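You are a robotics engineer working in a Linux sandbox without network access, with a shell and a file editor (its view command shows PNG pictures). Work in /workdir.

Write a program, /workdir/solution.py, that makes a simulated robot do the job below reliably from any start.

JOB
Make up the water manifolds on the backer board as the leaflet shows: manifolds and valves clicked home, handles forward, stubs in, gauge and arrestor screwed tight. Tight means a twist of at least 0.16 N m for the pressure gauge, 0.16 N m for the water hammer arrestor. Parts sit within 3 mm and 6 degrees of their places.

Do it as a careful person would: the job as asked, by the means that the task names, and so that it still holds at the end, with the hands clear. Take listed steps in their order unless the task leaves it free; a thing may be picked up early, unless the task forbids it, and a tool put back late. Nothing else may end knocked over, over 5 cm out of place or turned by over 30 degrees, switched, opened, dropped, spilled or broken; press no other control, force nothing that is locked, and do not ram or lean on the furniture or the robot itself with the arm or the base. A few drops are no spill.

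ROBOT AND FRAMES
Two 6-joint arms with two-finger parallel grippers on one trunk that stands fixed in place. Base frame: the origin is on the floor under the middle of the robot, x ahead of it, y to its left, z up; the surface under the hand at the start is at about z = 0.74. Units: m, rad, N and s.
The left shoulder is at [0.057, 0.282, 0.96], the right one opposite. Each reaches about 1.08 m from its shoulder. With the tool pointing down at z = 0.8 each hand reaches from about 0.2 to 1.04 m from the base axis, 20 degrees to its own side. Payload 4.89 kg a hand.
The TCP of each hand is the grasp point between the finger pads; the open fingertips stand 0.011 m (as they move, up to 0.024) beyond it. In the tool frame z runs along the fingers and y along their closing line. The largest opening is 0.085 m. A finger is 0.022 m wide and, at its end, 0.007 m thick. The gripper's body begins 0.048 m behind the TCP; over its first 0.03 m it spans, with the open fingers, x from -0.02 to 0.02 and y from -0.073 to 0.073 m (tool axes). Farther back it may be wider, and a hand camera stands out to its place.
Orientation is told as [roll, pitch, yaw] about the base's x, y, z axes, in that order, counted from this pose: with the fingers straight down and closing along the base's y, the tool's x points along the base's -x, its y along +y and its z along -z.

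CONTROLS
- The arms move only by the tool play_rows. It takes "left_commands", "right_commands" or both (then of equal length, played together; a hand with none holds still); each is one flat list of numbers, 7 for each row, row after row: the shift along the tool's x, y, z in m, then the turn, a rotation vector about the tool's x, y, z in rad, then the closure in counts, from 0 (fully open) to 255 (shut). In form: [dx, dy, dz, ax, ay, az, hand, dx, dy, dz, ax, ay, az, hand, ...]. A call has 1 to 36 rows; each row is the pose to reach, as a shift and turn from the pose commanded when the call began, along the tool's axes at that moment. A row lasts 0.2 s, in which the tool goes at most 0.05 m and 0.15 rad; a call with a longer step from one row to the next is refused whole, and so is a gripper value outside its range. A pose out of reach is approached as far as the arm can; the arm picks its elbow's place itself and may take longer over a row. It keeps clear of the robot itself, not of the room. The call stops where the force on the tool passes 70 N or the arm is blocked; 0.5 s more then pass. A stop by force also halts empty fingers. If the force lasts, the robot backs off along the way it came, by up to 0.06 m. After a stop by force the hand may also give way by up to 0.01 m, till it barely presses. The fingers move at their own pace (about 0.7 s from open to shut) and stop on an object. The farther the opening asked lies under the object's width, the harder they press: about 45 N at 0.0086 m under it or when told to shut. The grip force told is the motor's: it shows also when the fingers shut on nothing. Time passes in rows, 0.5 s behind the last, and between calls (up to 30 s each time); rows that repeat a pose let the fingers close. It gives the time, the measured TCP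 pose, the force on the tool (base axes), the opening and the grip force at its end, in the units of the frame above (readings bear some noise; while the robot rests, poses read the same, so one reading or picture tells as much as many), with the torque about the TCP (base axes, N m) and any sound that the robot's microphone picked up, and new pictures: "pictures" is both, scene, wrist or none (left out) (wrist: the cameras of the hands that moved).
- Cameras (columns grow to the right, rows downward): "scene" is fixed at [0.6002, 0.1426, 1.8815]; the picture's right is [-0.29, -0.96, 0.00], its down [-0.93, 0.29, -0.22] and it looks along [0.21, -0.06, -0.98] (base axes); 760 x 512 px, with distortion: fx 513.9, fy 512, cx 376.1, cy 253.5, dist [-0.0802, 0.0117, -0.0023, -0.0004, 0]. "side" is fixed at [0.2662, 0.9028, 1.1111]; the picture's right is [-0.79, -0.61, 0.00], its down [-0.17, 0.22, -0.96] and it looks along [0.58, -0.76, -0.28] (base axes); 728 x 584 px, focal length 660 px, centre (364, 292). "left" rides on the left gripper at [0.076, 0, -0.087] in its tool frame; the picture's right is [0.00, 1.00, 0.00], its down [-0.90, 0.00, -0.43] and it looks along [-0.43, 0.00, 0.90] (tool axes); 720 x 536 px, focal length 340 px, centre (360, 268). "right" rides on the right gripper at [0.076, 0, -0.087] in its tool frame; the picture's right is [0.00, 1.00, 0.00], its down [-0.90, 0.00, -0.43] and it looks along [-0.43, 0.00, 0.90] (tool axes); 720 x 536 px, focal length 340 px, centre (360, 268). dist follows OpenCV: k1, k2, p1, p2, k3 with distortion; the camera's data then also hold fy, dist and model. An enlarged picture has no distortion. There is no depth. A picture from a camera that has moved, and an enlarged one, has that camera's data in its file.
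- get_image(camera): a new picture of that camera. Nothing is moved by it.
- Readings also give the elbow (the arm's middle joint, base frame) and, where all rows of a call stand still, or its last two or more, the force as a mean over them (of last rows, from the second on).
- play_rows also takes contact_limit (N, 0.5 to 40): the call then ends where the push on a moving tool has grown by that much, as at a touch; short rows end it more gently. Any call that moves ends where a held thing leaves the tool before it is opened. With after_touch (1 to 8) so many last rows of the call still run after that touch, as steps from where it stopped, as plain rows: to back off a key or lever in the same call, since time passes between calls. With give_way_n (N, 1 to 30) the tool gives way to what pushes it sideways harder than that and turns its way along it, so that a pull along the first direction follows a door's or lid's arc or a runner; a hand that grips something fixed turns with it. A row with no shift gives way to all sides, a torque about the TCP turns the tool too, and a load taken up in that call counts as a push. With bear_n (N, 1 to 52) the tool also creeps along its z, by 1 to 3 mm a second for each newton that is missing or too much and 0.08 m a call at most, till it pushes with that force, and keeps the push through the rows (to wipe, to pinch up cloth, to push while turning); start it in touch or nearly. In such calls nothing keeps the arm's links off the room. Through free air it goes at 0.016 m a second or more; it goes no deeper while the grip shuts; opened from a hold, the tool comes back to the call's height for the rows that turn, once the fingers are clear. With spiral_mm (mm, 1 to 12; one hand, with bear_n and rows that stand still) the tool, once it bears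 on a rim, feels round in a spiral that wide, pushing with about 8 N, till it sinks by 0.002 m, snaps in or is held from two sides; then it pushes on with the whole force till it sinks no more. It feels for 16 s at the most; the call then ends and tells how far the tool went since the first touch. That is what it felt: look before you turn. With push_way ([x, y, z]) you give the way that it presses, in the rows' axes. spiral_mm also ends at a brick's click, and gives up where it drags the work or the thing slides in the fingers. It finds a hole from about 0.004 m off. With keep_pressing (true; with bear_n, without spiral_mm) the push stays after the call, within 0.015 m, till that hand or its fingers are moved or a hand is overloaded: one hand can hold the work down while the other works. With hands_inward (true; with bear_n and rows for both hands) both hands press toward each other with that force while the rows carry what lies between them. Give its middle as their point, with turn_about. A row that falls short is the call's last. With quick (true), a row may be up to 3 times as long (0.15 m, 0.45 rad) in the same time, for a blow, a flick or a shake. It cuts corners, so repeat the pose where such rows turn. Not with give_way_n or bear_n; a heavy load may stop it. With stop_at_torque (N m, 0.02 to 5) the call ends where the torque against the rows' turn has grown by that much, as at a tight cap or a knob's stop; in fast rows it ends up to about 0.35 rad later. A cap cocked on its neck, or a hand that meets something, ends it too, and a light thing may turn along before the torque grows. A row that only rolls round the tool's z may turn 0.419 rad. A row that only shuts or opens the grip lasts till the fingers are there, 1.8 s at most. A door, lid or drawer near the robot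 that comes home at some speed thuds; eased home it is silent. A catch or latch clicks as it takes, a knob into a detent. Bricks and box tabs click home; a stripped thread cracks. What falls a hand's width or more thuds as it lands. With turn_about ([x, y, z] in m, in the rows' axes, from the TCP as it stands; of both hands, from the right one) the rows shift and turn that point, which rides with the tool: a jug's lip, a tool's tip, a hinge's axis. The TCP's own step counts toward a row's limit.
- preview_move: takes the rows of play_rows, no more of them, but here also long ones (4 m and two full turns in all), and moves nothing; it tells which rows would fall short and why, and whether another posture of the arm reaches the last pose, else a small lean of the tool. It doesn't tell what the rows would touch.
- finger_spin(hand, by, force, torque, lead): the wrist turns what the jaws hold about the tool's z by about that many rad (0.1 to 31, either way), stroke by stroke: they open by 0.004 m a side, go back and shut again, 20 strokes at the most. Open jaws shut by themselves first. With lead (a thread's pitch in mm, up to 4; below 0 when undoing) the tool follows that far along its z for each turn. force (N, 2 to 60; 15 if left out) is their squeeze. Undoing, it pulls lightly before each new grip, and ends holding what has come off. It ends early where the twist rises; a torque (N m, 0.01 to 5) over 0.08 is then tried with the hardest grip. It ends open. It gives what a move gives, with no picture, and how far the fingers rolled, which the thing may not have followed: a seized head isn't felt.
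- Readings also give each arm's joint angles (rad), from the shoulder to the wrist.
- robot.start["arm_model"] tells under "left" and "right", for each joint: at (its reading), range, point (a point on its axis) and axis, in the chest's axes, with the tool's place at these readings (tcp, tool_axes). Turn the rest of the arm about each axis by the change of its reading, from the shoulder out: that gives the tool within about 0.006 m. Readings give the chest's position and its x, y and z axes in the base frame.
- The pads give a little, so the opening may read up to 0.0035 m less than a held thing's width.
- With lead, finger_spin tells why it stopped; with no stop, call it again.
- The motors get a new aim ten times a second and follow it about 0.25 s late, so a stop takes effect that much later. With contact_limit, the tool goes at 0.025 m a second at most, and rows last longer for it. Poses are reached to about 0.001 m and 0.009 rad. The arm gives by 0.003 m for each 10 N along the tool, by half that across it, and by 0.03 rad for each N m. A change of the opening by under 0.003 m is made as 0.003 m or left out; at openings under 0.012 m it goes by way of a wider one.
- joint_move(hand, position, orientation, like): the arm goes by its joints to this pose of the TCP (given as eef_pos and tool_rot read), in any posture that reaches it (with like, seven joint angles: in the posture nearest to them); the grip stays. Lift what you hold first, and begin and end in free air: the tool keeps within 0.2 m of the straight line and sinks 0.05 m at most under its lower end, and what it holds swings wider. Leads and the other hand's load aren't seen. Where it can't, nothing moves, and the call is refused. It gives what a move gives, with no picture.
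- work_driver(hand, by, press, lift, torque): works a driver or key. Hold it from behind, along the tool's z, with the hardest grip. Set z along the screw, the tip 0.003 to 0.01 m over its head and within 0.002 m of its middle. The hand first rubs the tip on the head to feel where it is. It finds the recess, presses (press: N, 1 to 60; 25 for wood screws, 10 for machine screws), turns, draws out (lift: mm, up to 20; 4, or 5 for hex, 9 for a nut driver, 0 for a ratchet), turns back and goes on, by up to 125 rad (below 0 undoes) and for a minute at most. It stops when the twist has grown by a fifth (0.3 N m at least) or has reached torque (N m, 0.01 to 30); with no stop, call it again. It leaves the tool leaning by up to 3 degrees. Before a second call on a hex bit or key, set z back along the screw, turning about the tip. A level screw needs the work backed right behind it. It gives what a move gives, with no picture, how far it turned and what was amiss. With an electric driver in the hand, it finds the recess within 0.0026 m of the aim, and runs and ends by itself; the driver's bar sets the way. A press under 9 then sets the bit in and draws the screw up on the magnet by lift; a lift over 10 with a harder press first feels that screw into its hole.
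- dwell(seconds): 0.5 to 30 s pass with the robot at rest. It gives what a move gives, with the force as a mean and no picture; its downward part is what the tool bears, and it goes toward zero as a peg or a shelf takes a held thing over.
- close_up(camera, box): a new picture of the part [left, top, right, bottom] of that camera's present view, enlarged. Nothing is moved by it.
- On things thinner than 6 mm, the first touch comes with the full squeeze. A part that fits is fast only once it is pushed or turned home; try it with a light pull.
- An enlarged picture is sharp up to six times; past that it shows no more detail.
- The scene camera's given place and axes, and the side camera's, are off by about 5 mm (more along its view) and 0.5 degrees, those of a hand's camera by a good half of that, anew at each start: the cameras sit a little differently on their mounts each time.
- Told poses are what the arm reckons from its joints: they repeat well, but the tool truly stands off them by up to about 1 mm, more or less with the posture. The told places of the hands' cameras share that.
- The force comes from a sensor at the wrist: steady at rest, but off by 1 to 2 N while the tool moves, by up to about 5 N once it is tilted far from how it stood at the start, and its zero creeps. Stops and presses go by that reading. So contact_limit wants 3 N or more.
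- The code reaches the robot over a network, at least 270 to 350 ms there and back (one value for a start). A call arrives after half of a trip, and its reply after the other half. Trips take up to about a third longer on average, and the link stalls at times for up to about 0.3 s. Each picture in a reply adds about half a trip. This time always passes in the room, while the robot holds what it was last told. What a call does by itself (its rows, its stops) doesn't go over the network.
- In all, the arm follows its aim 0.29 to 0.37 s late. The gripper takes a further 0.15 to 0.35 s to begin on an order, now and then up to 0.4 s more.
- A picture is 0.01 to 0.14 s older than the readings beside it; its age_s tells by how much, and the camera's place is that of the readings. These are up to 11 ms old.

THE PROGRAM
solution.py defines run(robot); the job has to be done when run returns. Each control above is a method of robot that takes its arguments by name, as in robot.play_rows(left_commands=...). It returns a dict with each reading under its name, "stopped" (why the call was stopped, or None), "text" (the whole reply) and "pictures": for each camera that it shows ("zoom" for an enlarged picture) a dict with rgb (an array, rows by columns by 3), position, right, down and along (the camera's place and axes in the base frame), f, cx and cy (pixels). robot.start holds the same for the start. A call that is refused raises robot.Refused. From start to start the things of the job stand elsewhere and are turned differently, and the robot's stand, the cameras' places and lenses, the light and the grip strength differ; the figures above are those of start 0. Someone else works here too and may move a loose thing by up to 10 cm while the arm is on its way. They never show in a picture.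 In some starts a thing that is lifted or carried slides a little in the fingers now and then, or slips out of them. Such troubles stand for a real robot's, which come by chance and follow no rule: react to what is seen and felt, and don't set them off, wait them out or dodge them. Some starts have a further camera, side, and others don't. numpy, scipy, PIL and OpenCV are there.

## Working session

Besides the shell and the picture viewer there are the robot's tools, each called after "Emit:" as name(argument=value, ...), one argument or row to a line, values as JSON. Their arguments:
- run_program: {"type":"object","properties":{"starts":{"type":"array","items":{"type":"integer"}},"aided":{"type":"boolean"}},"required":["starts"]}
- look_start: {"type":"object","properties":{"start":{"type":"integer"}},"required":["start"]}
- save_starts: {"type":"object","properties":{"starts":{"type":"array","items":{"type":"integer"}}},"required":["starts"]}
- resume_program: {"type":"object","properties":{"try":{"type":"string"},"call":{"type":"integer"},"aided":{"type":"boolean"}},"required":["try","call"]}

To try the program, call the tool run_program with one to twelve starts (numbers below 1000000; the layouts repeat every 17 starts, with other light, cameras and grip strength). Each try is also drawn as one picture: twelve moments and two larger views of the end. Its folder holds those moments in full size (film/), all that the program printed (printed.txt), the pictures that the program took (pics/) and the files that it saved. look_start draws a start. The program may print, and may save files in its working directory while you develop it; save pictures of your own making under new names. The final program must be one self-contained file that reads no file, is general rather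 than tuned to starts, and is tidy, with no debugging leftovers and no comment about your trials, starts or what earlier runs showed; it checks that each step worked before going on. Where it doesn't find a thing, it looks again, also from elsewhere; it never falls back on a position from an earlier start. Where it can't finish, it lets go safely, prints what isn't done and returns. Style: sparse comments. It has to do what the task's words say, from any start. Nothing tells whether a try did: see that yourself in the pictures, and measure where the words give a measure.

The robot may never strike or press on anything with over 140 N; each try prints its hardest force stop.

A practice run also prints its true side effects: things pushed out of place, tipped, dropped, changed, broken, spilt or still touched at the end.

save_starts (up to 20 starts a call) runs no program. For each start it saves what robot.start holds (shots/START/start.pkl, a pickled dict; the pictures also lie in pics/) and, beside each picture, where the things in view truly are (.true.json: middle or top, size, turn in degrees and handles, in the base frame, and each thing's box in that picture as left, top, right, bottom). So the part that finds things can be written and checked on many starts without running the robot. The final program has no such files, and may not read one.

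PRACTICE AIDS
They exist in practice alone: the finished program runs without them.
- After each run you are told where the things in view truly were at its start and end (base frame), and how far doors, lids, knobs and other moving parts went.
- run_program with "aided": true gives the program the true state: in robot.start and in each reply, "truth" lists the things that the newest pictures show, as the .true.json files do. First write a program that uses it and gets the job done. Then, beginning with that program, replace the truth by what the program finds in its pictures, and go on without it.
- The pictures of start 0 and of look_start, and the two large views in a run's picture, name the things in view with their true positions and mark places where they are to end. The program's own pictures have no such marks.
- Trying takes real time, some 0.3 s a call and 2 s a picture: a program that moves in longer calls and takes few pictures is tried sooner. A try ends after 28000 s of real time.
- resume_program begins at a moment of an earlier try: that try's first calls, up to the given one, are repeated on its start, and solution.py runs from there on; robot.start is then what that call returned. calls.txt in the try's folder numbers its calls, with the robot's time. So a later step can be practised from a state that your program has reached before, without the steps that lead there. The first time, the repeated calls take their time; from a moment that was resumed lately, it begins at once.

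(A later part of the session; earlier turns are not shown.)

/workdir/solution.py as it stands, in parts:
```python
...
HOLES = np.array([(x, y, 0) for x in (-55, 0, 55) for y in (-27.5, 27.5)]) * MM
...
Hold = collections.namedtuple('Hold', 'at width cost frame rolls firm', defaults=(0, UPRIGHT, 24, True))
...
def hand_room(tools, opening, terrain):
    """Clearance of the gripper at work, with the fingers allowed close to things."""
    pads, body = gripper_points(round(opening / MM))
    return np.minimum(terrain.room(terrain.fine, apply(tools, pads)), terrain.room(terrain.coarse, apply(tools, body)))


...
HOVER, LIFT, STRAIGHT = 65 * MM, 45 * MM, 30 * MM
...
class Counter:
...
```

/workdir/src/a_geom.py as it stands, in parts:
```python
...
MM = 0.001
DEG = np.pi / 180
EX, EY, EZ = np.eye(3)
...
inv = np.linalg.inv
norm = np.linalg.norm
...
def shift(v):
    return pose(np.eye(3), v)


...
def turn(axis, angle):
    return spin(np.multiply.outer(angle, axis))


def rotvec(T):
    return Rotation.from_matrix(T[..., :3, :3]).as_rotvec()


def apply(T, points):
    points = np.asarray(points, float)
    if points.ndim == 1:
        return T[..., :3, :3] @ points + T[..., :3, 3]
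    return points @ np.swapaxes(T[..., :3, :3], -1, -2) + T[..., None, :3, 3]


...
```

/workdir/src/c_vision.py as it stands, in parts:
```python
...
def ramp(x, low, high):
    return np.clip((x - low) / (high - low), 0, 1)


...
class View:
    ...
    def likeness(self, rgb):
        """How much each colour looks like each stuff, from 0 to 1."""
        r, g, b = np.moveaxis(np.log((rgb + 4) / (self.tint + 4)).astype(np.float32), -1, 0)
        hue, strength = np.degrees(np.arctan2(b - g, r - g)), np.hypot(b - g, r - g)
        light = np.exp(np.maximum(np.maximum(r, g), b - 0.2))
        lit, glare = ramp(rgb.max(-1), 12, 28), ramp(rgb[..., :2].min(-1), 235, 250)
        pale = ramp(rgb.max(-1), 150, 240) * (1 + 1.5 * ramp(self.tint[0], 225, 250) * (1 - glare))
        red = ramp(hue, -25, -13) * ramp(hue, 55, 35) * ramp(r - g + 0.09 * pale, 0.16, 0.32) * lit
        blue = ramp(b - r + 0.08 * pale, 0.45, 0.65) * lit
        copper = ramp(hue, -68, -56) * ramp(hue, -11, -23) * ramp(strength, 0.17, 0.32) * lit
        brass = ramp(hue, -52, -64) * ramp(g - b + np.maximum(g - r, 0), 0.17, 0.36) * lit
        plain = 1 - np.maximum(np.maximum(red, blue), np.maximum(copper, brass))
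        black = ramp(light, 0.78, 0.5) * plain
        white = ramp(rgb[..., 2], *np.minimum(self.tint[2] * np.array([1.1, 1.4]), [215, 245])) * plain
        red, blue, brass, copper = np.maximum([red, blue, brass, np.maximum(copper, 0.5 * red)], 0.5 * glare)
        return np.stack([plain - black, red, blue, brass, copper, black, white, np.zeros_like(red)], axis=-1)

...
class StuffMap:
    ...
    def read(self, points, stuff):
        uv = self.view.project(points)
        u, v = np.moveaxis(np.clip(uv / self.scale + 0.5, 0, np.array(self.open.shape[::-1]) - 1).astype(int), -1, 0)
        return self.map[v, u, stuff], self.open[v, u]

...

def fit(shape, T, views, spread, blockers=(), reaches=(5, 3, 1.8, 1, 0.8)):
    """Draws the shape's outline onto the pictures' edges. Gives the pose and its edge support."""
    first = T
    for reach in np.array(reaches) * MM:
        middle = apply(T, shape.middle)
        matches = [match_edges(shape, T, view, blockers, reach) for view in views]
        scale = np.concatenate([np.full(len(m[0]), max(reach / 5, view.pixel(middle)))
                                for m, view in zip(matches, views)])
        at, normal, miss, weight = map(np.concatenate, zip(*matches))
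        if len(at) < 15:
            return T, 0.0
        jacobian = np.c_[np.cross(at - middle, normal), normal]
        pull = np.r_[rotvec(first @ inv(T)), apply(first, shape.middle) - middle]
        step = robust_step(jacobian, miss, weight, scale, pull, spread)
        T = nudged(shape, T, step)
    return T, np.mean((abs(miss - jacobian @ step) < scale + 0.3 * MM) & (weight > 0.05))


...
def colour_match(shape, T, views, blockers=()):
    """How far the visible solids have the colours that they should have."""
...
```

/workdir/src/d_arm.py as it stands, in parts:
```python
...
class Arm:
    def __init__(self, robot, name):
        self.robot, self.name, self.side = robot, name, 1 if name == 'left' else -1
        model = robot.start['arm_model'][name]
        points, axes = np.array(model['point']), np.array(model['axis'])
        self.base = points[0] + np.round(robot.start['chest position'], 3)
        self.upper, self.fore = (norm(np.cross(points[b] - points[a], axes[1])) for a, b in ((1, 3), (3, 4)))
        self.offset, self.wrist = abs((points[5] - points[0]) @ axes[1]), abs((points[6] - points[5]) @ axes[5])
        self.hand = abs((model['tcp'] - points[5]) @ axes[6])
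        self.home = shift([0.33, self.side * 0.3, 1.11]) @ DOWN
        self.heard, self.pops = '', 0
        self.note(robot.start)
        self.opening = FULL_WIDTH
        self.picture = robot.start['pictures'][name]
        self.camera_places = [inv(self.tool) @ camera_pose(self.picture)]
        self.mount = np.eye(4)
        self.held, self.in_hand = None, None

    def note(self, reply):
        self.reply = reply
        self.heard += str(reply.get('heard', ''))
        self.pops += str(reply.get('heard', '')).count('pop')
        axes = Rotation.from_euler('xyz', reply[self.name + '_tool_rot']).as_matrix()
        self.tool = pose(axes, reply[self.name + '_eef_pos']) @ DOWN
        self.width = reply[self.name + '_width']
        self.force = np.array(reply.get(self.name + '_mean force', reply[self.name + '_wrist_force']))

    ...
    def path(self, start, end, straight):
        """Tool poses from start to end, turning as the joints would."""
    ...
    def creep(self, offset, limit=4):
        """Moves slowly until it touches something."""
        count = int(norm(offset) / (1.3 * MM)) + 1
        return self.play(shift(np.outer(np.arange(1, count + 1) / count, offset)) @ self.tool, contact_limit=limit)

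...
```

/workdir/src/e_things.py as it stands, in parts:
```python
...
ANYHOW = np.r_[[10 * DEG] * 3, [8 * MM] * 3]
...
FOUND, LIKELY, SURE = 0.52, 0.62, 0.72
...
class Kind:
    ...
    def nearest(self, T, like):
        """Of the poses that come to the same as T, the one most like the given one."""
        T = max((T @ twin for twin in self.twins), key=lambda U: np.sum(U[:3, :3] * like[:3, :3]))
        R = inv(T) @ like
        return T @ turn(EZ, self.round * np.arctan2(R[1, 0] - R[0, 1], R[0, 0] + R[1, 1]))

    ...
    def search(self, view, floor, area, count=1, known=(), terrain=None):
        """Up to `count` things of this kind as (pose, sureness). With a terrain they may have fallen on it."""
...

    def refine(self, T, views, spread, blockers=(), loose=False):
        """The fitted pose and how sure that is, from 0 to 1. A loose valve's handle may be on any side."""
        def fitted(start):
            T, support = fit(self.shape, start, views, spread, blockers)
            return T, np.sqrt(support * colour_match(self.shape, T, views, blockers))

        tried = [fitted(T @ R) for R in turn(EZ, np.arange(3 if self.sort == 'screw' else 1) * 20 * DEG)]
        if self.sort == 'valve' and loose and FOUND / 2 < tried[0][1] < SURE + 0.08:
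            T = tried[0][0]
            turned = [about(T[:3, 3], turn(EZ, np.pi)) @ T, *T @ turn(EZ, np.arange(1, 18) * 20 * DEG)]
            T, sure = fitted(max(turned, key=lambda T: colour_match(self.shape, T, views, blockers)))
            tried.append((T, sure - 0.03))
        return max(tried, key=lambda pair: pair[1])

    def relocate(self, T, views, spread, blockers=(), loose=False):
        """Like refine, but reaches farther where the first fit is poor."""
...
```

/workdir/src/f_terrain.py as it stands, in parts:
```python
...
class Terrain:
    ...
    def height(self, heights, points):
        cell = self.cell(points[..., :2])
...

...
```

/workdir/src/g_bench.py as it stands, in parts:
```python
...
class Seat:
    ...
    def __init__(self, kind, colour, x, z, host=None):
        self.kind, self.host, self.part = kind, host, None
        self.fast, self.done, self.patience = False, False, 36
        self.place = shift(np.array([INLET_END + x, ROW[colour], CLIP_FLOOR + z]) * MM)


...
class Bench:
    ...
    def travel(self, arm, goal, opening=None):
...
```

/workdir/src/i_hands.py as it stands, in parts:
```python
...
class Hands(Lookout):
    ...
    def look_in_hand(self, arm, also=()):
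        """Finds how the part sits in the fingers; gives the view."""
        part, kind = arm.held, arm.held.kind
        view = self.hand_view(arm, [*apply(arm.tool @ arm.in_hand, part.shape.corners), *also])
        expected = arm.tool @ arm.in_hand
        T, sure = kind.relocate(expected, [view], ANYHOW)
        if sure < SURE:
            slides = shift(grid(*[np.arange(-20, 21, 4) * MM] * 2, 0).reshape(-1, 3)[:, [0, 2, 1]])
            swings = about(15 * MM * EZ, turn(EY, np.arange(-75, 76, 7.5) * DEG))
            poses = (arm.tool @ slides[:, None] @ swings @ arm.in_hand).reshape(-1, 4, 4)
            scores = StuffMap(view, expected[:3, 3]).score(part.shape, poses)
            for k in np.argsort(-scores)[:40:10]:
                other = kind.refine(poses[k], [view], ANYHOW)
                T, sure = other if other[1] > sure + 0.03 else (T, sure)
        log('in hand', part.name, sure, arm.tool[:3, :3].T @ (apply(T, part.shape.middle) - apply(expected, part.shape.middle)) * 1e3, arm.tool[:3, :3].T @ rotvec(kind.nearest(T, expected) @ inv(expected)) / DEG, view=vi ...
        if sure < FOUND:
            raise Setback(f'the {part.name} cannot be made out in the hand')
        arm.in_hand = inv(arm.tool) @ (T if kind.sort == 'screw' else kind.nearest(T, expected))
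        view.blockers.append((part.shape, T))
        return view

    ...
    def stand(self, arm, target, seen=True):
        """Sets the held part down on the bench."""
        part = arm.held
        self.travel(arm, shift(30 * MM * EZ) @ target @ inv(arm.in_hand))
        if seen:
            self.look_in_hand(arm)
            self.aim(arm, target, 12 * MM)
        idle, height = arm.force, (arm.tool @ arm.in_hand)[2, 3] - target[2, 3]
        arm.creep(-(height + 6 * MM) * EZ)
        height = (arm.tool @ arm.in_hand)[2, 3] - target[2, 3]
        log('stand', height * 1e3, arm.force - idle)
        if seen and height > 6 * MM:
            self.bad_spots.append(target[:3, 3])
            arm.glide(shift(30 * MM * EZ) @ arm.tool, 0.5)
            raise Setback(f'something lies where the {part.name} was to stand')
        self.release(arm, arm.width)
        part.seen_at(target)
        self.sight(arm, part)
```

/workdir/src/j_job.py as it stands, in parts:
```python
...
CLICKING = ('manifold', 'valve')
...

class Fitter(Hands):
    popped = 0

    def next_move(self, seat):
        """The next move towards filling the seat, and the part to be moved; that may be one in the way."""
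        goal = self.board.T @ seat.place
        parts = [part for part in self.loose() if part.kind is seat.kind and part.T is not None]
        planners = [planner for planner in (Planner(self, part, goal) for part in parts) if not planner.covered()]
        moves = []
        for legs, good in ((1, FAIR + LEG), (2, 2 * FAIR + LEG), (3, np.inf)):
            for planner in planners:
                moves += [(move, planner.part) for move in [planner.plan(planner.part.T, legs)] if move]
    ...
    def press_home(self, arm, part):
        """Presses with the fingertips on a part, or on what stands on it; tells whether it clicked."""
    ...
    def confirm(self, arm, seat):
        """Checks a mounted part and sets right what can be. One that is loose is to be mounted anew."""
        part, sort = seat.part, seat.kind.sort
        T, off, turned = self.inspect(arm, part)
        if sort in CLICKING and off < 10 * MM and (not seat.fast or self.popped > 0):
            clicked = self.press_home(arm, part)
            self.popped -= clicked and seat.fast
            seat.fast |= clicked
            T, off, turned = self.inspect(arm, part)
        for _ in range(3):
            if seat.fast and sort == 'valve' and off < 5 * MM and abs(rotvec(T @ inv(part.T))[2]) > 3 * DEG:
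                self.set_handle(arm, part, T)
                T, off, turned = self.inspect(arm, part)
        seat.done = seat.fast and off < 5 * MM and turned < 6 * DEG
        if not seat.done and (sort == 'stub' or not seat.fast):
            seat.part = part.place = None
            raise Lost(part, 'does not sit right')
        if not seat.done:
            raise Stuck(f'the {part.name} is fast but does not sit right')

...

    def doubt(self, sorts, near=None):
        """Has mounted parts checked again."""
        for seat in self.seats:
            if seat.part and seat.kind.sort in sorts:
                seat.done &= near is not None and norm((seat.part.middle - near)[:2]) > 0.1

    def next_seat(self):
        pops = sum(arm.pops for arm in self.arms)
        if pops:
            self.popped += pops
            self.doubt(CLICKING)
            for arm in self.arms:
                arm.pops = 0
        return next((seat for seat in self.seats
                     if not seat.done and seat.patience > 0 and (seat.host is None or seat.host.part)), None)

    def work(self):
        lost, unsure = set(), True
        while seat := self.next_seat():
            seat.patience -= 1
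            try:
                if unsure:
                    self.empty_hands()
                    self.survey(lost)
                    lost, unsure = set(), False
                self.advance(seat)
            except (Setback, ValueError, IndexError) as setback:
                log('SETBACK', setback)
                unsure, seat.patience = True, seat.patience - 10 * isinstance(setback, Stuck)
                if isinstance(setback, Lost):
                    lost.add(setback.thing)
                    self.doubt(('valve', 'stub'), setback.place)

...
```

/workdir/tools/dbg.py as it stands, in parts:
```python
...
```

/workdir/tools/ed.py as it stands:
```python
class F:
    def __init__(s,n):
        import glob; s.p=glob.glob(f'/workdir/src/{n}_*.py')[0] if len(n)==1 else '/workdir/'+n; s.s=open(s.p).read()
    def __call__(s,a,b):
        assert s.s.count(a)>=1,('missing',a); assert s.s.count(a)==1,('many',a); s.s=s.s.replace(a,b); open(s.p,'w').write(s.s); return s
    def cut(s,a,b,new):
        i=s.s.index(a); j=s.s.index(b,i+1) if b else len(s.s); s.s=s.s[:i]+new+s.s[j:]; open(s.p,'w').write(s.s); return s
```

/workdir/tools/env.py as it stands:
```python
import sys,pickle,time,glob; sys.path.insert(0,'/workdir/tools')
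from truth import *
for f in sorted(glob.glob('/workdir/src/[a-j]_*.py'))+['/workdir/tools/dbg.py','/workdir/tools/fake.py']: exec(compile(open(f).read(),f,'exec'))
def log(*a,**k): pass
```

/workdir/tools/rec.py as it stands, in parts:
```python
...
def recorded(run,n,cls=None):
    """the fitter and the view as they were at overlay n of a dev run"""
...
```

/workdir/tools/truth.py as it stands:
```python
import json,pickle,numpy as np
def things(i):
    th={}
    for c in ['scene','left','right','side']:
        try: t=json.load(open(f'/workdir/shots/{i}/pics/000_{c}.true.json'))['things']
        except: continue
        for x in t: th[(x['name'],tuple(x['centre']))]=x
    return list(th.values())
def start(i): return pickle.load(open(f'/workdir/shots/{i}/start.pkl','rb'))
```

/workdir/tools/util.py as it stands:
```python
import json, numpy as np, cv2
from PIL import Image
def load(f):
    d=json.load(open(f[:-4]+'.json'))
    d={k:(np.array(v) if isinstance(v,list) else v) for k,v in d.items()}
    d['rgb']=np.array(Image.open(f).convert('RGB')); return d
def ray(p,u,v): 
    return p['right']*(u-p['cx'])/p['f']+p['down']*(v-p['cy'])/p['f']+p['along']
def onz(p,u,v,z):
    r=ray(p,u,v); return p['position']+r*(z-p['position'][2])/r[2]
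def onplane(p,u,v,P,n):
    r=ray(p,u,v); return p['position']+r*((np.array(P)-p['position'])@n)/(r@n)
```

View /workdir/tmp/m.jpg

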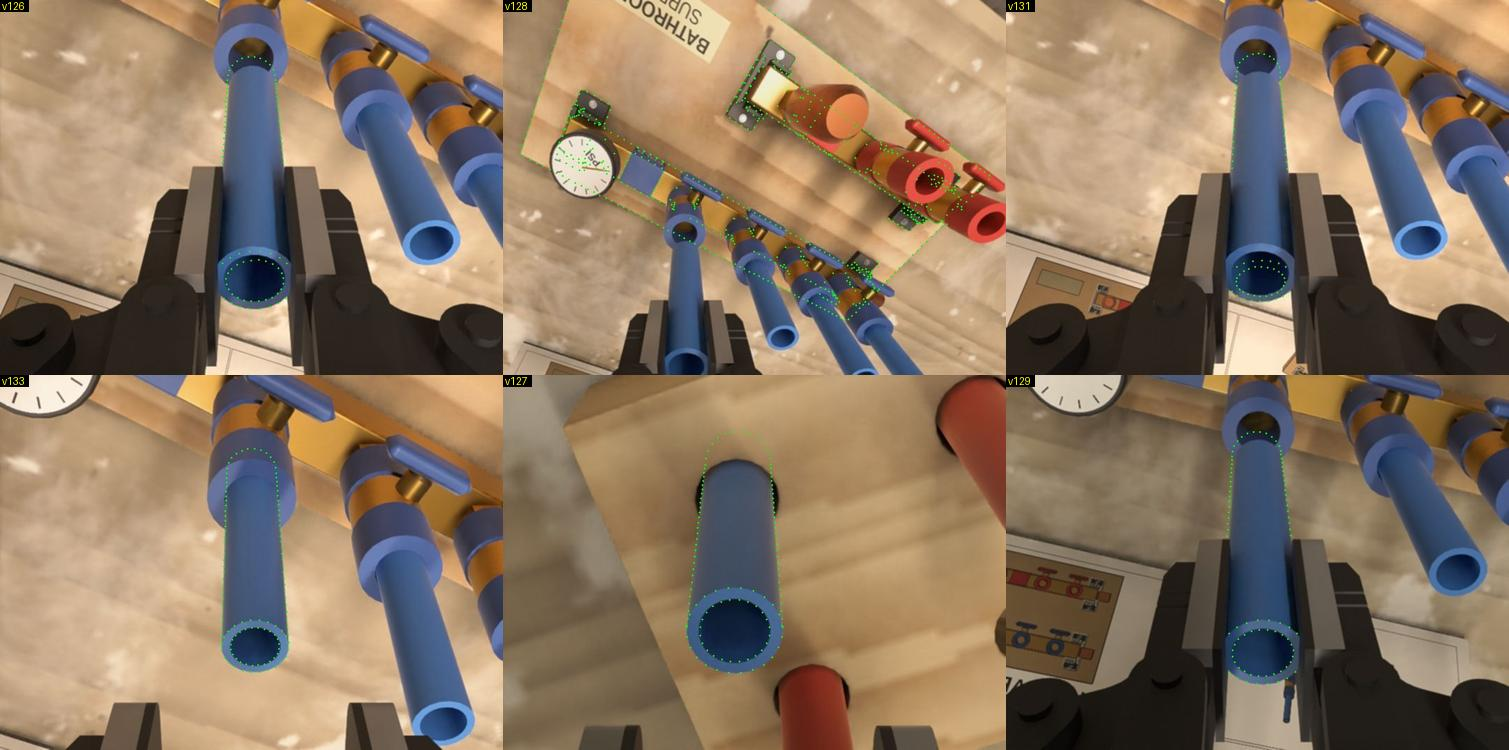

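```bash
cd /workdir; cat > tmp/w2.py <<'E'
exec(open('/workdir/tools/env.py').read()); exec(open('/workdir/tools/rec.py').read())
np.set_printoptions(precision=1,suppress=True,linewidth=200)
import re
for s in sys.argv[2:]:
    run=f'/workdir/runs/022_start{s}'; first=None
    for l in open(run+'/printed.txt'):
        if ' grip ' in l: first=None
        m=re.match(r'\d+ in hand (.*?) ([\d.]+) .*\[(\d+)\]',l)
        if not m or sys.argv[1] not in m[1]: continue
        b,arm,v=recorded(run,int(m[3])); k=arm.held.kind
        if first is None: first=arm.in_hand
        E=arm.tool@first
        def d(T):
            T=k.nearest(T,E); return np.r_[arm.tool[:3,:3].T@(apply(T,[0,0,0])-apply(E,[0,0,0]))*1e3, (arm.tool[:3,:3].T@rotvec(T@inv(E))/DEG)[:2]]
        a=k.relocate(E,[v],ANYHOW); t=k.refine(E,[v],np.r_[[.3*DEG]*3,[.5*MM]*3]); u=k.refine(t[0],[v],ANYHOW)
        T,sup=fit(k.shape,t[0],[v],ANYHOW,(),(1,.8,.8)); w=T,np.sqrt(sup*colour_match(k.shape,T,[v]))
        print(s,m[3],m[1][:4],*[f'| {x[1]:.2f} {d(x[0])}' for x in (a,t,w)],flush=True)
E
OMP_NUM_THREADS=1 python tmp/w2.py stub 41 42 > tmp/w2a.txt & OMP_NUM_THREADS=1 python tmp/w2.py stub 35 44 > tmp/w2b.txt; wait; cat tmp/w2a.txt tmp/w2b.txt
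```

```text
41 108 cold | 0.98 [ 0.  -0.1  0.4  0.3  0.1] | 1.00 [ 0.1 -0.1  0.1  0.1 -0. ] | 0.99 [-0.1 -0.1  0.5  0.3  0.1]
41 110 cold | 0.99 [ 0.1 -0.   0.4  0.3  0.2] | 0.99 [ 0.2 -0.   0.1  0.1  0. ] | 0.98 [ 0.1 -0.   0.3  0.3  0.2]
41 115 cold | 0.99 [0.1 0.7 0.3 0.1 0.3] | 1.00 [ 0.1  0.5  0.   0.  -0. ] | 0.99 [0.  0.7 0.4 0.2 0.3]
41 117 cold | 0.99 [0.3 0.7 0.  0.2 0.3] | 0.99 [0.1 0.5 0.  0.  0. ] | 0.99 [0.3 0.7 0.  0.2 0.3]
41 122 cold | 1.00 [-0.1 -0.1  0.1  0.4  0.1] | 1.00 [-0.  -0.1  0.   0.   0. ] | 0.99 [-0.3 -0.1  0.4  0.3  0.2]
41 124 cold | 0.99 [ 0.2 -0.1 -0.2  0.3  0.1] | 1.00 [ 0.  -0.1  0.   0.1  0. ] | 0.98 [ 0.2 -0.1 -0.1  0.3  0.1]
41 129 cold | 0.83 [ 2.2  0.3 -1.5  0.5  1.2] | 1.00 [-0.   0.4 -0.   0.  -0. ] | 0.99 [-0.2  0.5  0.1  0.2 -0.1]
41 131 cold | 0.84 [ 2.2  0.3 -1.4  0.5  1.2] | 0.99 [-0.   0.4 -0.   0.  -0. ] | 0.99 [-0.1  0.5 -0.   0.2 -0.2]
41 136 hot  | 0.97 [ 0.4  0.2 -0.4  0.1  0.4] | 0.95 [-0.1  0.2 -0.1  0.   0. ] | 0.97 [ 0.2  0.2 -0.2  0.1  0.5]
41 138 hot  | 0.97 [ 0.4  0.2 -0.4  0.1  0.4] | 0.95 [-0.   0.2 -0.1  0.   0. ] | 0.97 [ 0.3  0.2 -0.2  0.1  0.4]
41 143 hot  | 0.99 [ 0.6  0.8 -0.5 -0.   0.5] | 0.94 [-0.1  0.7 -0.1 -0.1  0. ] | 0.99 [ 0.6  0.8 -0.5 -0.   0.5]
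41 145 hot  | 1.00 [ 0.5  0.8 -0.4 -0.1  0.6] | 0.95 [-0.1  0.7 -0.1 -0.   0. ] | 0.99 [ 0.5  0.8 -0.4 -0.1  0.6]
42 103 cold | 0.98 [ 0.2  0.7 -0.4  0.2 -0.3] | 0.98 [-0.   0.4  0.   0.  -0. ] | 0.98 [ 0.2  0.7 -0.4  0.2 -0.3]
42 105 cold | 0.98 [ 0.2  0.7 -0.4  0.2 -0.2] | 0.99 [-0.   0.5  0.   0.  -0. ] | 0.98 [ 0.2  0.7 -0.3  0.2 -0.2]
42 110 cold | 1.00 [-0.1 -0.1  0.2 -0.1 -0.1] | 1.00 [ 0.  -0.1  0.1 -0.  -0. ] | 1.00 [-0.1 -0.1  0.1 -0.1 -0.1]
42 112 cold | 0.99 [ 0.  -0.1  0.  -0.1 -0.1] | 0.99 [ 0.  -0.1  0.1 -0.  -0. ] | 0.99 [ 0.  -0.1  0.  -0.1 -0.1]
42 117 cold | 0.86 [ 1.8 -0.1 -1.3 -0.1  1. ] | 0.99 [-0.1  0.1 -0.1 -0.1  0. ] | 1.00 [-0.2  0.1 -0.1 -0.3 -0.2]
42 119 cold | 1.00 [-0.2  0.  -0.2 -0.2 -0.2] | 0.99 [-0.1  0.1 -0.1 -0.1 -0. ] | 1.00 [-0.2  0.  -0.2 -0.2 -0.2]
42 124 cold | 0.83 [ 0.9 -0.1  0.1  0.4  1.7] | 0.99 [-0. -0.  0.  0. -0.] | 1.00 [-0.3  0.   0.2  0.1 -0.2]
42 126 cold | 1.00 [-0.3  0.   0.1  0.1 -0.2] | 0.99 [-0. -0. -0.  0. -0.] | 1.00 [-0.3  0.   0.1  0.1 -0.2]
42 129 cold | 0.98 [-0.2  0.  -0.3 -0.   0.1] | 0.99 [-0.2  0.  -0.2 -0.   0.1] | 0.98 [-0.2  0.  -0.3 -0.   0.1]
42 131 cold | 0.98 [ 0.5  0.   1.9 -0.   0.5] | 0.82 [-0.1  0.  -0.1 -0.   0. ] | 0.85 [-0.5  0.   0.8 -0.   0.9]
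42 136 hot  | 1.00 [-0.7  0.3  0.8  0.3  0.2] | 1.00 [-0.1  0.2 -0.   0.1 -0. ] | 0.99 [-0.8  0.3  0.9  0.3  0.2]
42 138 hot  | 0.99 [-0.7  0.3  0.8  0.3  0.3] | 0.99 [-0.1  0.2 -0.   0.1 -0. ] | 0.99 [-0.7  0.3  0.9  0.3  0.3]
42 143 hot  | 0.99 [-0.1  0.1  0.1 -0.2 -0.2] | 1.00 [ 0.   0.1  0.1 -0.1 -0.1] | 0.99 [-0.1  0.1  0.1 -0.2 -0.2]
42 145 hot  | 1.00 [-0.1  0.1  0.2 -0.2 -0.2] | 0.99 [-0.   0.1  0.1 -0.1 -0.1] | 1.00 [-0.1  0.1  0.2 -0.2 -0.2]
35 134 cold | 0.99 [-0.1 -0.6  0.3 -0.1  0.4] | 0.99 [-0.  -0.5 -0.   0.   0. ] | 0.99 [-0.1 -0.6  0.3 -0.1  0.4]
35 136 cold | 0.99 [-0.  -0.6  0.2 -0.1  0.4] | 0.99 [ 0.1 -0.5 -0.   0.   0.1] | 0.99 [-0.  -0.6  0.2 -0.1  0.4]
35 141 cold | 0.98 [-0.2 -0.   0.3  0.   0.5] | 0.95 [-0.1 -0.  -0.1  0.   0. ] | 0.98 [-0.2 -0.   0.3  0.   0.5]
35 143 cold | 0.99 [0.  0.  0.  0.1 0.5] | 0.96 [-0.1 -0.  -0.1  0.   0. ] | 0.99 [0.  0.  0.  0.1 0.5]
35 148 cold | 0.99 [-0.7 -0.1  0.7 -0.3  0. ] | 0.98 [-0.1 -0.1 -0.  -0.1 -0. ] | 0.99 [-0.7 -0.1  0.7 -0.3  0. ]
35 150 cold | 0.99 [-0.6 -0.1  0.6 -0.3  0. ] | 1.00 [-0.1 -0.1 -0.  -0.1 -0.1] | 1.00 [-0.6 -0.1  0.6 -0.3  0.1]
35 155 cold | 0.99 [-0.9  0.2  0.3 -0.3 -0.3] | 0.92 [-0.1  0.1 -0.1 -0.   0. ] | 0.99 [-0.9  0.2  0.3 -0.2 -0.3]
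35 157 cold | 0.99 [-0.8  0.2  0.3 -0.2 -0.3] | 0.94 [-0.2  0.1 -0.1 -0.   0. ] | 0.99 [-0.9  0.2  0.3 -0.2 -0.3]
35 162 hot  | 0.99 [-0.3 -0.7  0.1 -0.5  0.2] | 0.96 [-0.1 -0.5 -0.1 -0.   0. ] | 0.99 [-0.3 -0.7  0.1 -0.5  0.2]
35 164 hot  | 0.99 [-0.3 -0.8  0.  -0.5  0.2] | 0.95 [-0.1 -0.6 -0.1 -0.   0. ] | 0.99 [-0.3 -0.8  0.  -0.5  0.2]
35 169 hot  | 0.98 [-0.3  0.  -0.4 -0.4 -0.2] | 0.97 [-0.3  0.1 -0.2 -0.1 -0. ] | 0.98 [-0.3  0.  -0.4 -0.4 -0.1]
35 171 hot  | 1.00 [-0.2 -0.  -0.4 -0.3 -0.1] | 1.00 [-0.3  0.  -0.2 -0.1 -0. ] | 0.99 [-0.2 -0.  -0.4 -0.3 -0.1]
44 101 cold | 1.00 [-0.6  0.3 -0.1  0.1  0.3] | 1.00 [-0.3  0.2 -0.3  0.   0.1] | 1.00 [-0.6  0.3 -0.1  0.1  0.3]
44 103 cold | 1.00 [-0.5  0.3 -0.2  0.1  0.3] | 1.00 [-0.3  0.3 -0.3  0.   0.1] | 1.00 [-0.4  0.3 -0.2  0.1  0.3]
44 108 cold | 0.98 [-0.4  0.2 -0.2  0.   0.3] | 0.98 [-0.2  0.1 -0.3 -0.   0.1] | 0.98 [-0.4  0.2 -0.2  0.   0.4]
44 110 cold | 0.99 [-0.4  0.2 -0.3 -0.1  0.3] | 0.99 [-0.2  0.2 -0.3 -0.   0.1] | 0.99 [-0.3  0.2 -0.3 -0.1  0.3]
44 115 cold | 0.97 [-0.  -0.1 -0.2 -0.1  0.4] | 0.98 [-0.2 -0.1 -0.2 -0.   0.1] | 0.97 [-0.  -0.1 -0.2 -0.1  0.4]
44 117 cold | 0.99 [-0.  -0.1 -0.2 -0.2  0.4] | 0.99 [-0.1 -0.1 -0.2 -0.   0.1] | 0.99 [-0.  -0.1 -0.2 -0.2  0.4]
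44 122 cold | 0.99 [-0.7  0.4  0.6  0.1  0.6] | 0.99 [-0.1  0.3 -0.1  0.   0.1] | 0.99 [-0.7  0.4  0.6  0.1  0.6]
44 124 cold | 1.00 [-0.4  0.4  0.3  0.1  0.4] | 0.99 [-0.1  0.3 -0.1  0.   0.1] | 1.00 [-0.4  0.4  0.3  0.1  0.4]
44 129 hot  | 0.99 [-0.8 -0.1  0.6 -0.5  0.5] | 0.94 [-0.1 -0.  -0.1 -0.1  0. ] | 0.99 [-0.7 -0.1  0.6 -0.5  0.5]
44 131 hot  | 1.00 [-0.7 -0.2  0.6 -0.5  0.5] | 0.96 [-0.1 -0.  -0.1 -0.1  0. ] | 1.00 [-0.7 -0.2  0.6 -0.5  0.5]
44 136 hot  | 0.99 [-0.4 -0.3  0.4 -0.2  0.8] | 0.97 [-0.2 -0.3 -0.2 -0.1  0. ] | 0.99 [-0.4 -0.3  0.4 -0.2  0.8]
44 138 hot  | 0.99 [-0.4 -0.4  0.5 -0.2  0.8] | 0.98 [-0.2 -0.3 -0.1 -0.   0. ] | 0.99 [-0.6 -0.4  0.7 -0.2  0.9]
```

```bash
cd /workdir; cp -r src keep/src_0410; cat > tmp/e.py <<'E'
import sys; sys.path.insert(0,'/workdir/tools')
from ed import F
F('c')("""        white = ramp(rgb[..., 2], *np.minimum(self.tint[2] * np.array([1.1, 1.4]), [215, 245])) * plain
""","""        bright = ramp(rgb[..., 2], *np.minimum(self.tint[2] * np.array([1.1, 1.4]), [215, 245]))
        white = np.maximum(bright, 0.5 * ramp(b - r, 0.15, 0.3) * ramp(light, 0.3, 0.5)) * plain
""")
F('c')("def fit(shape, T, views, spread, blockers=(), reaches=(5, 3, 1.8, 1, 0.8)):","def fit(shape, T, views, spread, blockers, reaches):")
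e=F('e')
e.cut("    def refine(self","        if self.sort == 'valve' and loose",'''    def fitted(self, T, views, spread, blockers=(), reaches=(5, 3, 1.8, 1, 0.8)):
        """The fitted pose and how sure that is, from 0 to 1."""
        T, support = fit(self.shape, T, views, spread, blockers, reaches)
        return T, np.sqrt(support * colour_match(self.shape, T, views, blockers))

    def refine(self, T, views, spread, blockers=(), loose=False):
        """The best fit over the turns of a hexagon. A loose valve's handle may be on any side."""
        turns = turn(EZ, np.arange(3 if self.sort == 'screw' else 1) * 20 * DEG)
        tried = [self.fitted(T @ R, views, spread, blockers) for R in turns]
''')
e("""            T, sure = fitted(max(turned, key=lambda T: colour_match(self.shape, T, views, blockers)))
""","""            T = max(turned, key=lambda U: colour_match(self.shape, U, views, blockers))
            T, sure = self.fitted(T, views, spread, blockers)
""")
i=F('i')
i("""        T, sure = kind.relocate(expected, [view], ANYHOW)
""","""        T, sure = max(kind.fitted(expected, [view], ANYHOW, reaches=(1.2, 1, 0.8)),
                      kind.relocate(expected, [view], ANYHOW), key=lambda pair: pair[1])
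""")
i("""                T, sure = other if other[1] > sure + 0.03 else (T, sure)
        log('in hand'""","""                T, sure = other if other[1] > sure + (0.03 if other[1] > SURE else 0.12) else (T, sure)
        log('in hand'""")
i("""        part = arm.held
        self.travel(arm, shift(30 * MM * EZ) @ target @ inv(arm.in_hand))
""","""        def height():
            return (arm.tool @ arm.in_hand)[2, 3] - target[2, 3]

        part = arm.held
        self.travel(arm, shift(30 * MM * EZ) @ target @ inv(arm.in_hand))
""")
i.cut("        idle, height = arm.force,","            self.bad_spots.append","""        arm.creep(-(height() + 6 * MM) * EZ)
        log('stand', height() * 1e3)
        if seen and height() > 6 * MM:
            self.look_in_hand(arm)
        if seen and height() > 6 * MM:
""")
j=F('j')
j("""class Fitter(Hands):
    popped = 0

""","""class Fitter(Hands):
""")
j("""        if sort in CLICKING and off < 10 * MM and (not seat.fast or self.popped > 0):
            clicked = self.press_home(arm, part)
            self.popped -= clicked and seat.fast
            seat.fast |= clicked
""","""        if sort in CLICKING and off < 10 * MM and (seat.suspect or not seat.fast):
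            seat.fast |= self.press_home(arm, part)
            seat.suspect = False
""")
j.cut("    def next_seat(self):","        return next((seat",'''    def next_seat(self):
        if any(arm.popped for arm in self.arms):
            for seat in self.seats:
                if seat.part and seat.kind.sort in CLICKING:
                    seat.done, seat.suspect = False, True
            for arm in self.arms:
                arm.popped = False
''')
j.cut("    def doubt(self","    def next_seat",'''    def doubt(self, near):
        """Has the valves and stubs near a point checked again."""
        for seat in self.seats:
            if seat.part and seat.kind.sort in ('valve', 'stub'):
                seat.done &= norm((seat.part.middle - near)[:2]) > 0.1

''')
j("self.doubt(('valve', 'stub'), setback.place)","self.doubt(setback.place)")
d=F('d')
d("self.heard, self.pops = '', 0","self.heard, self.popped = '', False")
d("self.pops += str(reply.get('heard', '')).count('pop')","self.popped |= 'pop' in str(reply.get('heard', ''))")
F('g')("self.fast, self.done, self.patience = False, False, 36","self.fast, self.done, self.suspect, self.patience = False, False, False, 36")
E
python tmp/e.py; grep -n "fit(" src/* tools/*.py | grep -v def; cat > tmp/w3.py <<'E'
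exec(open('/workdir/tools/env.py').read()); exec(open('/workdir/tools/rec.py').read())
np.set_printoptions(precision=1,suppress=True,linewidth=200)
import re
def log(*a,**k): print('     new',*[x if not isinstance(x,float) else round(x,3) for x in a],flush=True)
for s in sys.argv[2:]:
    run=f'/workdir/runs/022_start{s}'
    for l in open(run+'/printed.txt'):
        m=re.match(r'\d+ in hand (.*?) ([\d.]+) .*\[(\d+)\]',l)
        if not m or not re.search(sys.argv[1],m[1]): continue
        b,arm,v=recorded(run,int(m[3])); b.hand_view=lambda *a:v
        print(s,l.rstrip())
        try: b.look_in_hand(arm)
        except Setback as e: print(e)
E
OMP_NUM_THREADS=1 python tmp/w3.py gauge 35 36 39 40 > tmp/w2a.txt & OMP_NUM_THREADS=1 python tmp/w3.py gauge 41 42 44 45 > tmp/w2b.txt; wait; cat tmp/w2a.txt tmp/w2b.txt; cat tmp/t12.py tmp/v2.py
```

```text
src/e_things.py:88:        T, support = fit(self.shape, T, views, spread, blockers, reaches)
35 695 in hand pressure gauge 0.9286 [ 0.28  0.38 -0.61] [-0.09  0.06  0.03] [49]
     new in hand pressure gauge 0.932 [ 0.3  0.4 -0.6] [-0.1  0.   0. ]
35 754 in hand pressure gauge 0.917 [ 0.28  0.83 -0.35] [0.17 0.26 0.  ] [55]
     new in hand pressure gauge 0.932 [ 0.3  0.8 -0.3] [0.2 0.3 0. ]
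35 758 in hand pressure gauge 0.8894 [ 0.01  0.   -0.  ] [0.01 0.03 0.  ] [57]
     new in hand pressure gauge 0.907 [0. 0. 0.] [0. 0. 0.]
36 449 in hand pressure gauge 0.5841 [ 0.61  0.43 -0.31] [ 0.08  0.32 -0.  ] [32]
     new in hand pressure gauge 0.723 [ 0.6  0.4 -0.3] [ 0.1  0.3 -0. ]
36 453 in hand pressure gauge 0.6473 [ 9.81  0.89 15.88] [ 0.95 54.21  0.02] [34]
     new in hand pressure gauge 0.742 [-0.  0.  0.] [-0.  0.  0.]
36 535 in hand pressure gauge 0.9246 [-0.58  0.38 -0.54] [-0.03  0.26  0.02] [40]
     new in hand pressure gauge 0.934 [-0.6  0.4 -0.5] [-0.   0.3  0. ]
36 566 in hand pressure gauge 0.8 [ 0.24  0.12 -0.12] [0.08 0.19 0.  ] [44]
     new in hand pressure gauge 0.832 [ 0.3  0.1 -0.1] [0.  0.2 0. ]
36 570 in hand pressure gauge 0.767 [-0.    0.01  0.  ] [-0.    0.01  0.  ] [46]
     new in hand pressure gauge 0.811 [-0.  0.  0.] [-0.  0.  0.]
39 456 in hand pressure gauge 0.7071 [ 0.56 -0.03 -0.23] [-0.21  0.43  0.  ] [35]
     new in hand pressure gauge 0.769 [ 0.6 -0.  -0.2] [-0.2  0.4  0. ]
39 461 in hand pressure gauge 0.7367 [-0.03 -0.01 -0.01] [-0.   -0.03  0.  ] [37]
     new in hand pressure gauge 0.824 [-0. -0.  0.] [-0. -0.  0.]
40 488 in hand pressure gauge 0.8708 [ 0.14  0.18 -0.76] [ 0.15 -0.02 -0.04] [33]
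     new in hand pressure gauge 0.915 [ 0.1  0.2 -0.7] [ 0.1 -0.  -0. ]
40 516 in hand pressure gauge 0.8977 [ 0.4   0.88 -0.18] [ 0.08  0.18 -0.  ] [37]
     new in hand pressure gauge 0.904 [ 0.4  0.9 -0.2] [ 0.1  0.2 -0. ]
40 519 in hand pressure gauge 0.9374 [ 0.01 -0.03 -0.02] [ 0.05  0.02 -0.  ] [39]
     new in hand pressure gauge 0.944 [ 0. -0. -0.] [ 0.1  0.  -0. ]
41 485 in hand pressure gauge 0.8978 [ 0.69  0.15 -0.69] [-0.22  0.32 -0.  ] [35]
     new in hand pressure gauge 0.909 [ 0.7  0.2 -0.7] [-0.2  0.3 -0. ]
41 489 in hand pressure gauge 0.9224 [ 0.07 -0.04 -0.06] [0.1  0.04 0.  ] [37]
     new in hand pressure gauge 0.934 [ 0.1 -0.  -0.1] [0.1 0.  0. ]
42 556 in hand pressure gauge 0.5857 [ 0.71 -0.05 -0.24] [0.04 0.27 0.  ] [38]
     new in hand pressure gauge 0.676 [ 0.7 -0.1 -0.2] [0.  0.3 0. ]
42 560 in hand pressure gauge 0.5798 [-0.    0.01  0.  ] [-0.02  0.03  0.  ] [40]
     new in hand pressure gauge 0.693 [-0.  0.  0.] [-0.  0.  0.]
44 459 in hand pressure gauge 0.7491 [-0.07  0.43 -0.31] [ 0.06  0.22 -0.  ] [34]
     new in hand pressure gauge 0.808 [-0.1  0.5 -0.3] [-0.   0.2 -0. ]
44 462 in hand pressure gauge 0.8634 [-0.06  0.04  0.03] [-0.17 -0.02  0.  ] [36]
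     new in hand pressure gauge 0.884 [-0.1  0.   0. ] [-0.2 -0.   0. ]
45 590 in hand pressure gauge 0.8002 [ 0.53 -0.27  0.01] [ 0.24  0.1  -0.  ] [42]
     new in hand pressure gauge 0.867 [ 0.5 -0.3  0. ] [ 0.2  0.1 -0. ]
45 593 in hand pressure gauge 0.7869 [ 0.01 -0.03 -0.01] [ 0.03  0.02 -0.  ] [44]
     new in hand pressure gauge 0.866 [ 0. -0.  0.] [ 0.  0. -0.]
exec(open('tools/env.py').read())
for s in map(int,sys.argv[1:]):
    b=Fitter(Replay(start(s),tiles(s))); b.get_bearings=lambda:None; b.look_about=lambda h:[]; t=time.time()
    sures={}
    def log(*a,**k):
        if a[0]=='spot':
            for p,su in a[3:]: sures[tuple(p.round(3))]=su
    b.survey(); out=f'{s} {time.time()-t:.0f}s '
    0 and pickle.dump([(t.T) for t in (b.board,b.leaflet,b.block,*b.parts)]+[(b.front,b.right,b.left)],open(f'tmp/lay{s}.pkl','wb'))
    tr=things(s)
    for th in (b.board,b.leaflet,*b.parts):
        if th.T is None: out+=f' MISSING {th.name};'; continue
        if th.kind.sort=='stub' and abs(th.middle[2]-.797)>.003: out+=' BADSTUB'
        if th.kind.sort=='stub': out+=f" {sures[tuple((th.T[:3,3]*1e3).round(3))]:.2f}"
        if th.kind.sort in('screw','manifold'): out+=f" <{sures[tuple((th.T[:3,3]*1e3).round(3))]:.2f}>"
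        if th.kind.sort=='valve':
            x=min((x for x in tr if 'valve' in x['name']),key=lambda x:norm(np.array(x['centre'])-th.middle))
            h=-th.T[:3,1]; d=(np.degrees(np.arctan2(h[1],h[0]))-x['yaw']+180)%360-180 if 'yaw' in x else x
            out+='' if abs(d)>176 else f' BADVALVE {d}'
    print(out,flush=True)
exec(open('tools/env.py').read()); exec(open('tools/rec.py').read())
np.set_printoptions(precision=2,suppress=True,linewidth=200)
def log(*a,**k): print(*a)
for s in map(int,sys.argv[1:]):
    b=lay(s); v=b.scene_view()
    for key,k in b.kinds.items():
        mine=[p for p in b.parts if p.kind is k]
        if not mine: continue
        t=time.time(); f=b.find_parts(k,len(mine)+1,v,b.bench_area(),True,b.things(*mine))
        print(s,k.name,f'{time.time()-t:.0f}s',[(round(min(norm(apply(T,k.shape.middle)-p.middle) for p in mine if p.T is not None)*1e3),round(float(su),2),round(float(T[2,2]),1)) for T,su in f],flush=True)
b=lay(3); run='runs/021_start37'; b.robot.pics=[load(picfor(run,50))]; b.arms[0].mount=mounts(run)['left']
for seat,part in zip(b.seats[:2],b.parts): part.place=seat.place
b.move_board(b.board.T); t=time.time(); print(b.check_board(b.arms[0]),time.time()-t)
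```

```bash
cd /workdir; export OMP_NUM_THREADS=1; python tmp/t12.py 0 1 2 3 4 5 6 7 8 > tmp/w2a.txt 2>&1 & python tmp/t12.py 9 10 11 12 13 14 15 16 > tmp/w2b.txt 2>&1; wait; cat tmp/w2a.txt tmp/w2b.txt; python -m pyflakes --version; awk 'length>120 && !/log\(/{print FILENAME": "FNR": "length}' src/*
```

```text
0 21s  <0.88> <0.84> <0.89> <0.95> BADVALVE 174.78055678980354 0.92 0.90 0.89 0.88 0.85 0.83
1 23s  <0.89> <0.90> <0.87> <0.91> 0.87 0.86 0.83 0.71 0.89 0.83
2 30s  MISSING cold manifold; <0.77> <0.71> <0.81> 0.85 0.85 0.81 0.81 0.86 0.82
3 25s  <0.85> <0.91> <0.83> <0.93> 0.90 0.90 0.89 0.87 0.88 0.84
4 20s  <0.89> <0.81> <0.87> <0.83> 0.72 0.72 0.71 MISSING cold stub; 0.78 0.78
5 17s  <0.70> <0.88> <0.92> <0.76> 0.86 0.85 0.84 0.83 0.89 0.83
6 17s  <0.76> <0.92> <0.87> <0.87> 0.86 0.84 0.84 0.77 0.87 0.83
7 22s  <0.78> <0.84> <0.88> <0.94> 0.87 0.86 0.85 0.83 0.83 0.81
8 23s  <0.78> <0.84> <0.80> <0.81> 0.88 0.87 0.84 0.84 0.87 0.83
9 22s  <0.65> <0.85> <0.83> <0.85> 0.86 0.85 0.84 0.83 0.83 0.81
10 14s  <0.85> <0.87> <0.91> <0.91> 0.88 0.87 0.86 0.83 0.86 0.84
11 22s  <0.87> <0.84> <0.87> <0.75> 0.86 0.85 0.84 0.82 0.85 0.84
12 34s  MISSING cold manifold; <0.90> <0.83> <0.89> 0.82 0.81 0.79 MISSING cold stub; 0.90 0.84
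13 21s  <0.89> <0.93> <0.89> <0.78> 0.92 0.90 0.90 0.87 0.88 0.85
14 16s  <0.87> <0.90> <0.89> <0.94> 0.90 0.89 0.89 0.89 0.87 0.85
15 22s  <0.90> <0.90> <0.87> <0.89> 0.90 0.88 0.86 0.86 0.85 0.84
16 16s  <0.86> <0.89> <0.86> <0.85> 0.86 0.85 0.83 0.82 0.81 0.81
src/e_things.py: 174: 124
src/g_bench.py: 315: 125
src/h_plan.py: 45: 121
src/h_plan.py: 218: 121
python3.13: No module named pyflakes
```

```bash
cd /workdir; cat > tmp/e.py <<'E'
import sys; sys.path.insert(0,'/workdir/tools')
from ed import F
F('e')("""        holds = [Hold((0, 0, z * end[2, 2]), 16, cost, end, rolls, z == 28) for end in (UPRIGHT, DOWN)
                 for z, cost, rolls in ((28, 0, 24), (42, 2, 24), (35, 2, 2), (21, 1, 2), (14, 1, 2), (7, 1, 2), (0, 1, 2))]
""","""        places = ((28, 0, 24), (42, 2, 24), (35, 2, 2), (21, 1, 2), (14, 1, 2), (7, 1, 2), (0, 1, 2))
        holds = [Hold((0, 0, z * end[2, 2]), 16, cost, end, rolls, z == 28)
                 for end in (UPRIGHT, DOWN) for z, cost, rolls in places]
""")
F('g')("""            poses = (shift(at)[:, None, None] @ turn(EZ, np.arange(90) * 2 * DEG)[:, None] @ shift(-HOLES)).reshape(-1, 4, 4)
""","""            yaws = turn(EZ, np.arange(90) * 2 * DEG)
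            poses = (shift(at)[:, None, None] @ yaws[:, None] @ shift(-HOLES)).reshape(-1, 4, 4)
""")
h=F('h')
h("""    return np.min([hand_room(tools @ shift(-back * HOVER * EZ), opening, terrain) for back in (0, 0.25, 0.5, 1)], axis=0)
""","""    return np.min([hand_room(tools @ shift(-back * HOVER * EZ), opening, terrain) for back in (0, 0.25, 0.5, 1)], 0)
""")
h("""        heading, tilt, cant = (a.ravel() * DEG for a in np.meshgrid(range(0, 360, 15), range(-45, 46, 15), (0, -20, 20)))
""","""        angles = np.meshgrid(range(0, 360, 15), range(-45, 46, 15), (0, -20, 20))
        heading, tilt, cant = (a.ravel() * DEG for a in angles)
""")
E
python tmp/e.py; cat > tools/tidy.py <<'E'
"""builds the final solution.py from src (drops the log lines) and lints it"""
import ast,glob,re,collections
s=''.join(open(f).read() for f in sorted(glob.glob('/workdir/src/[a-j]_*.py')))
s=''.join(l for l in s.splitlines(True) if not re.match(r'\s+log\(',l)).rstrip()+'\n'
t=ast.parse(s); assert not re.search(r'(?<![.\w])log\(',s)
for n,l in enumerate(s.splitlines(),1):
    if len(l)>120: print('long',n)
for f in ast.walk(t):
    if isinstance(f,ast.FunctionDef):
        st={x.id for x in ast.walk(f) if isinstance(x,ast.Name) and isinstance(x.ctx,ast.Store)}|{a.arg for a in f.args.args}
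        ld={x.id for x in ast.walk(f) if isinstance(x,ast.Name) and isinstance(x.ctx,ast.Load)}
        if st-ld-{'_','self'}: print('unused in',f.name,st-ld-{'_','self'})
words=collections.Counter(re.findall(r'[A-Za-z_]\w*',s))
print('once:',[n for n in {x.name for x in ast.walk(t) if isinstance(x,(ast.FunctionDef,ast.ClassDef))}|{x.id for x in ast.walk(t) if isinstance(x,ast.Name)}|{x.attr for x in ast.walk(t) if isinstance(x,ast.Attribute) and isinstance(x.ctx,ast.Store)} if words[n]==1 and n not in dir(__builtins__)])
open('/workdir/solution.py','w').write(s); print(len(s.splitlines()),'lines')
E
python tools/tidy.py; export OMP_NUM_THREADS=1; sed -i '/^b=lay(3)/,$d' tmp/v2.py; python tmp/v2.py 1 5 > tmp/w2a.txt 2>&1 & python tmp/v2.py 7 11 > tmp/w2b.txt 2>&1; wait; cat tmp/w2a.txt tmp/w2b.txt
```

```text
once: ['run']
2121 lines
1 cold manifold 11s [(3, 0.89, 1.0)]
1 hot manifold 10s [(1, 0.91, 0.0)]
1 cold valve 19s [(0, 0.86, -0.0), (0, 0.84, -0.0), (0, 0.8, -0.0), (0, 0.78, 0.0), (28, 0.53, -0.1)]
1 hot valve 13s [(0, 0.85, -0.0), (3, 0.81, 0.0)]
1 water hammer arrestor 11s [(0, 0.89, -0.0), (50, 0.61, -0.1)]
1 pressure gauge 22s [(0, 0.91, 1.0), (274, 0.6, 1.0)]
1 cold stub 7s [(0, 0.83, 1.0), (0, 0.83, 1.0), (0, 0.76, 1.0), (0, 0.69, 1.0)]
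1 hot stub 7s [(0, 0.89, 1.0), (0, 0.81, 1.0)]
5 cold manifold 8s [(1, 0.7, 1.0)]
5 hot manifold 9s [(1, 0.88, 0.0)]
5 cold valve 21s [(0, 0.89, -0.0), (0, 0.89, 0.0), (0, 0.82, 0.0), (0, 0.78, 0.0)]
5 hot valve 15s [(0, 0.92, 0.0), (10, 0.85, -0.2)]
5 water hammer arrestor 15s [(0, 0.92, -0.0), (34, 0.63, 1.0)]
5 pressure gauge 16s [(0, 0.77, 1.0)]
5 cold stub 9s [(0, 0.86, 1.0), (0, 0.84, 1.0), (1, 0.8, 1.0), (1, 0.79, 1.0)]
5 hot stub 8s [(0, 0.89, 1.0), (0, 0.85, 1.0), (615, 0.61, 1.0)]
7 cold manifold 13s [(1, 0.78, 1.0)]
7 hot manifold 10s [(2, 0.84, -0.0)]
7 cold valve 16s [(0, 0.9, -0.0), (0, 0.87, -0.0), (0, 0.84, -0.0), (0, 0.83, -0.0)]
7 hot valve 16s [(0, 0.9, 0.0), (3, 0.82, 0.0)]
7 water hammer arrestor 13s [(1, 0.89, -0.0), (42, 0.65, 1.0)]
7 pressure gauge 21s [(0, 0.94, 1.0)]
7 cold stub 9s [(0, 0.83, 1.0), (1, 0.82, 1.0), (0, 0.81, 1.0), (0, 0.81, 1.0), (30, 0.64, 0.7)]
7 hot stub 10s [(1, 0.82, 1.0), (0, 0.81, 1.0), (50, 0.55, 0.8)]
11 cold manifold 10s [(2, 0.88, 1.0)]
11 hot manifold 12s [(1, 0.84, 0.0)]
11 cold valve 18s [(0, 0.9, 0.0), (0, 0.89, -0.0), (0, 0.88, 0.0), (0, 0.87, 0.0)]
11 hot valve 17s [(2, 0.89, 0.0), (0, 0.86, 0.0)]
11 water hammer arrestor 12s [(0, 0.88, -0.0)]
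11 pressure gauge 17s [(0, 0.75, 1.0)]
11 cold stub 9s [(1, 0.84, 1.0), (0, 0.82, 1.0), (1, 0.82, 1.0), (0, 0.8, 1.0), (27, 0.6, 1.0)]
11 hot stub 8s [(0, 0.87, 1.0), (0, 0.83, 1.0), (36, 0.68, 0.9)]
```

```bash
cd /workdir; python tools/tidy.py; cp solution.py keep/tidy_a.py
```

```text
once: ['run']
2121 lines
```

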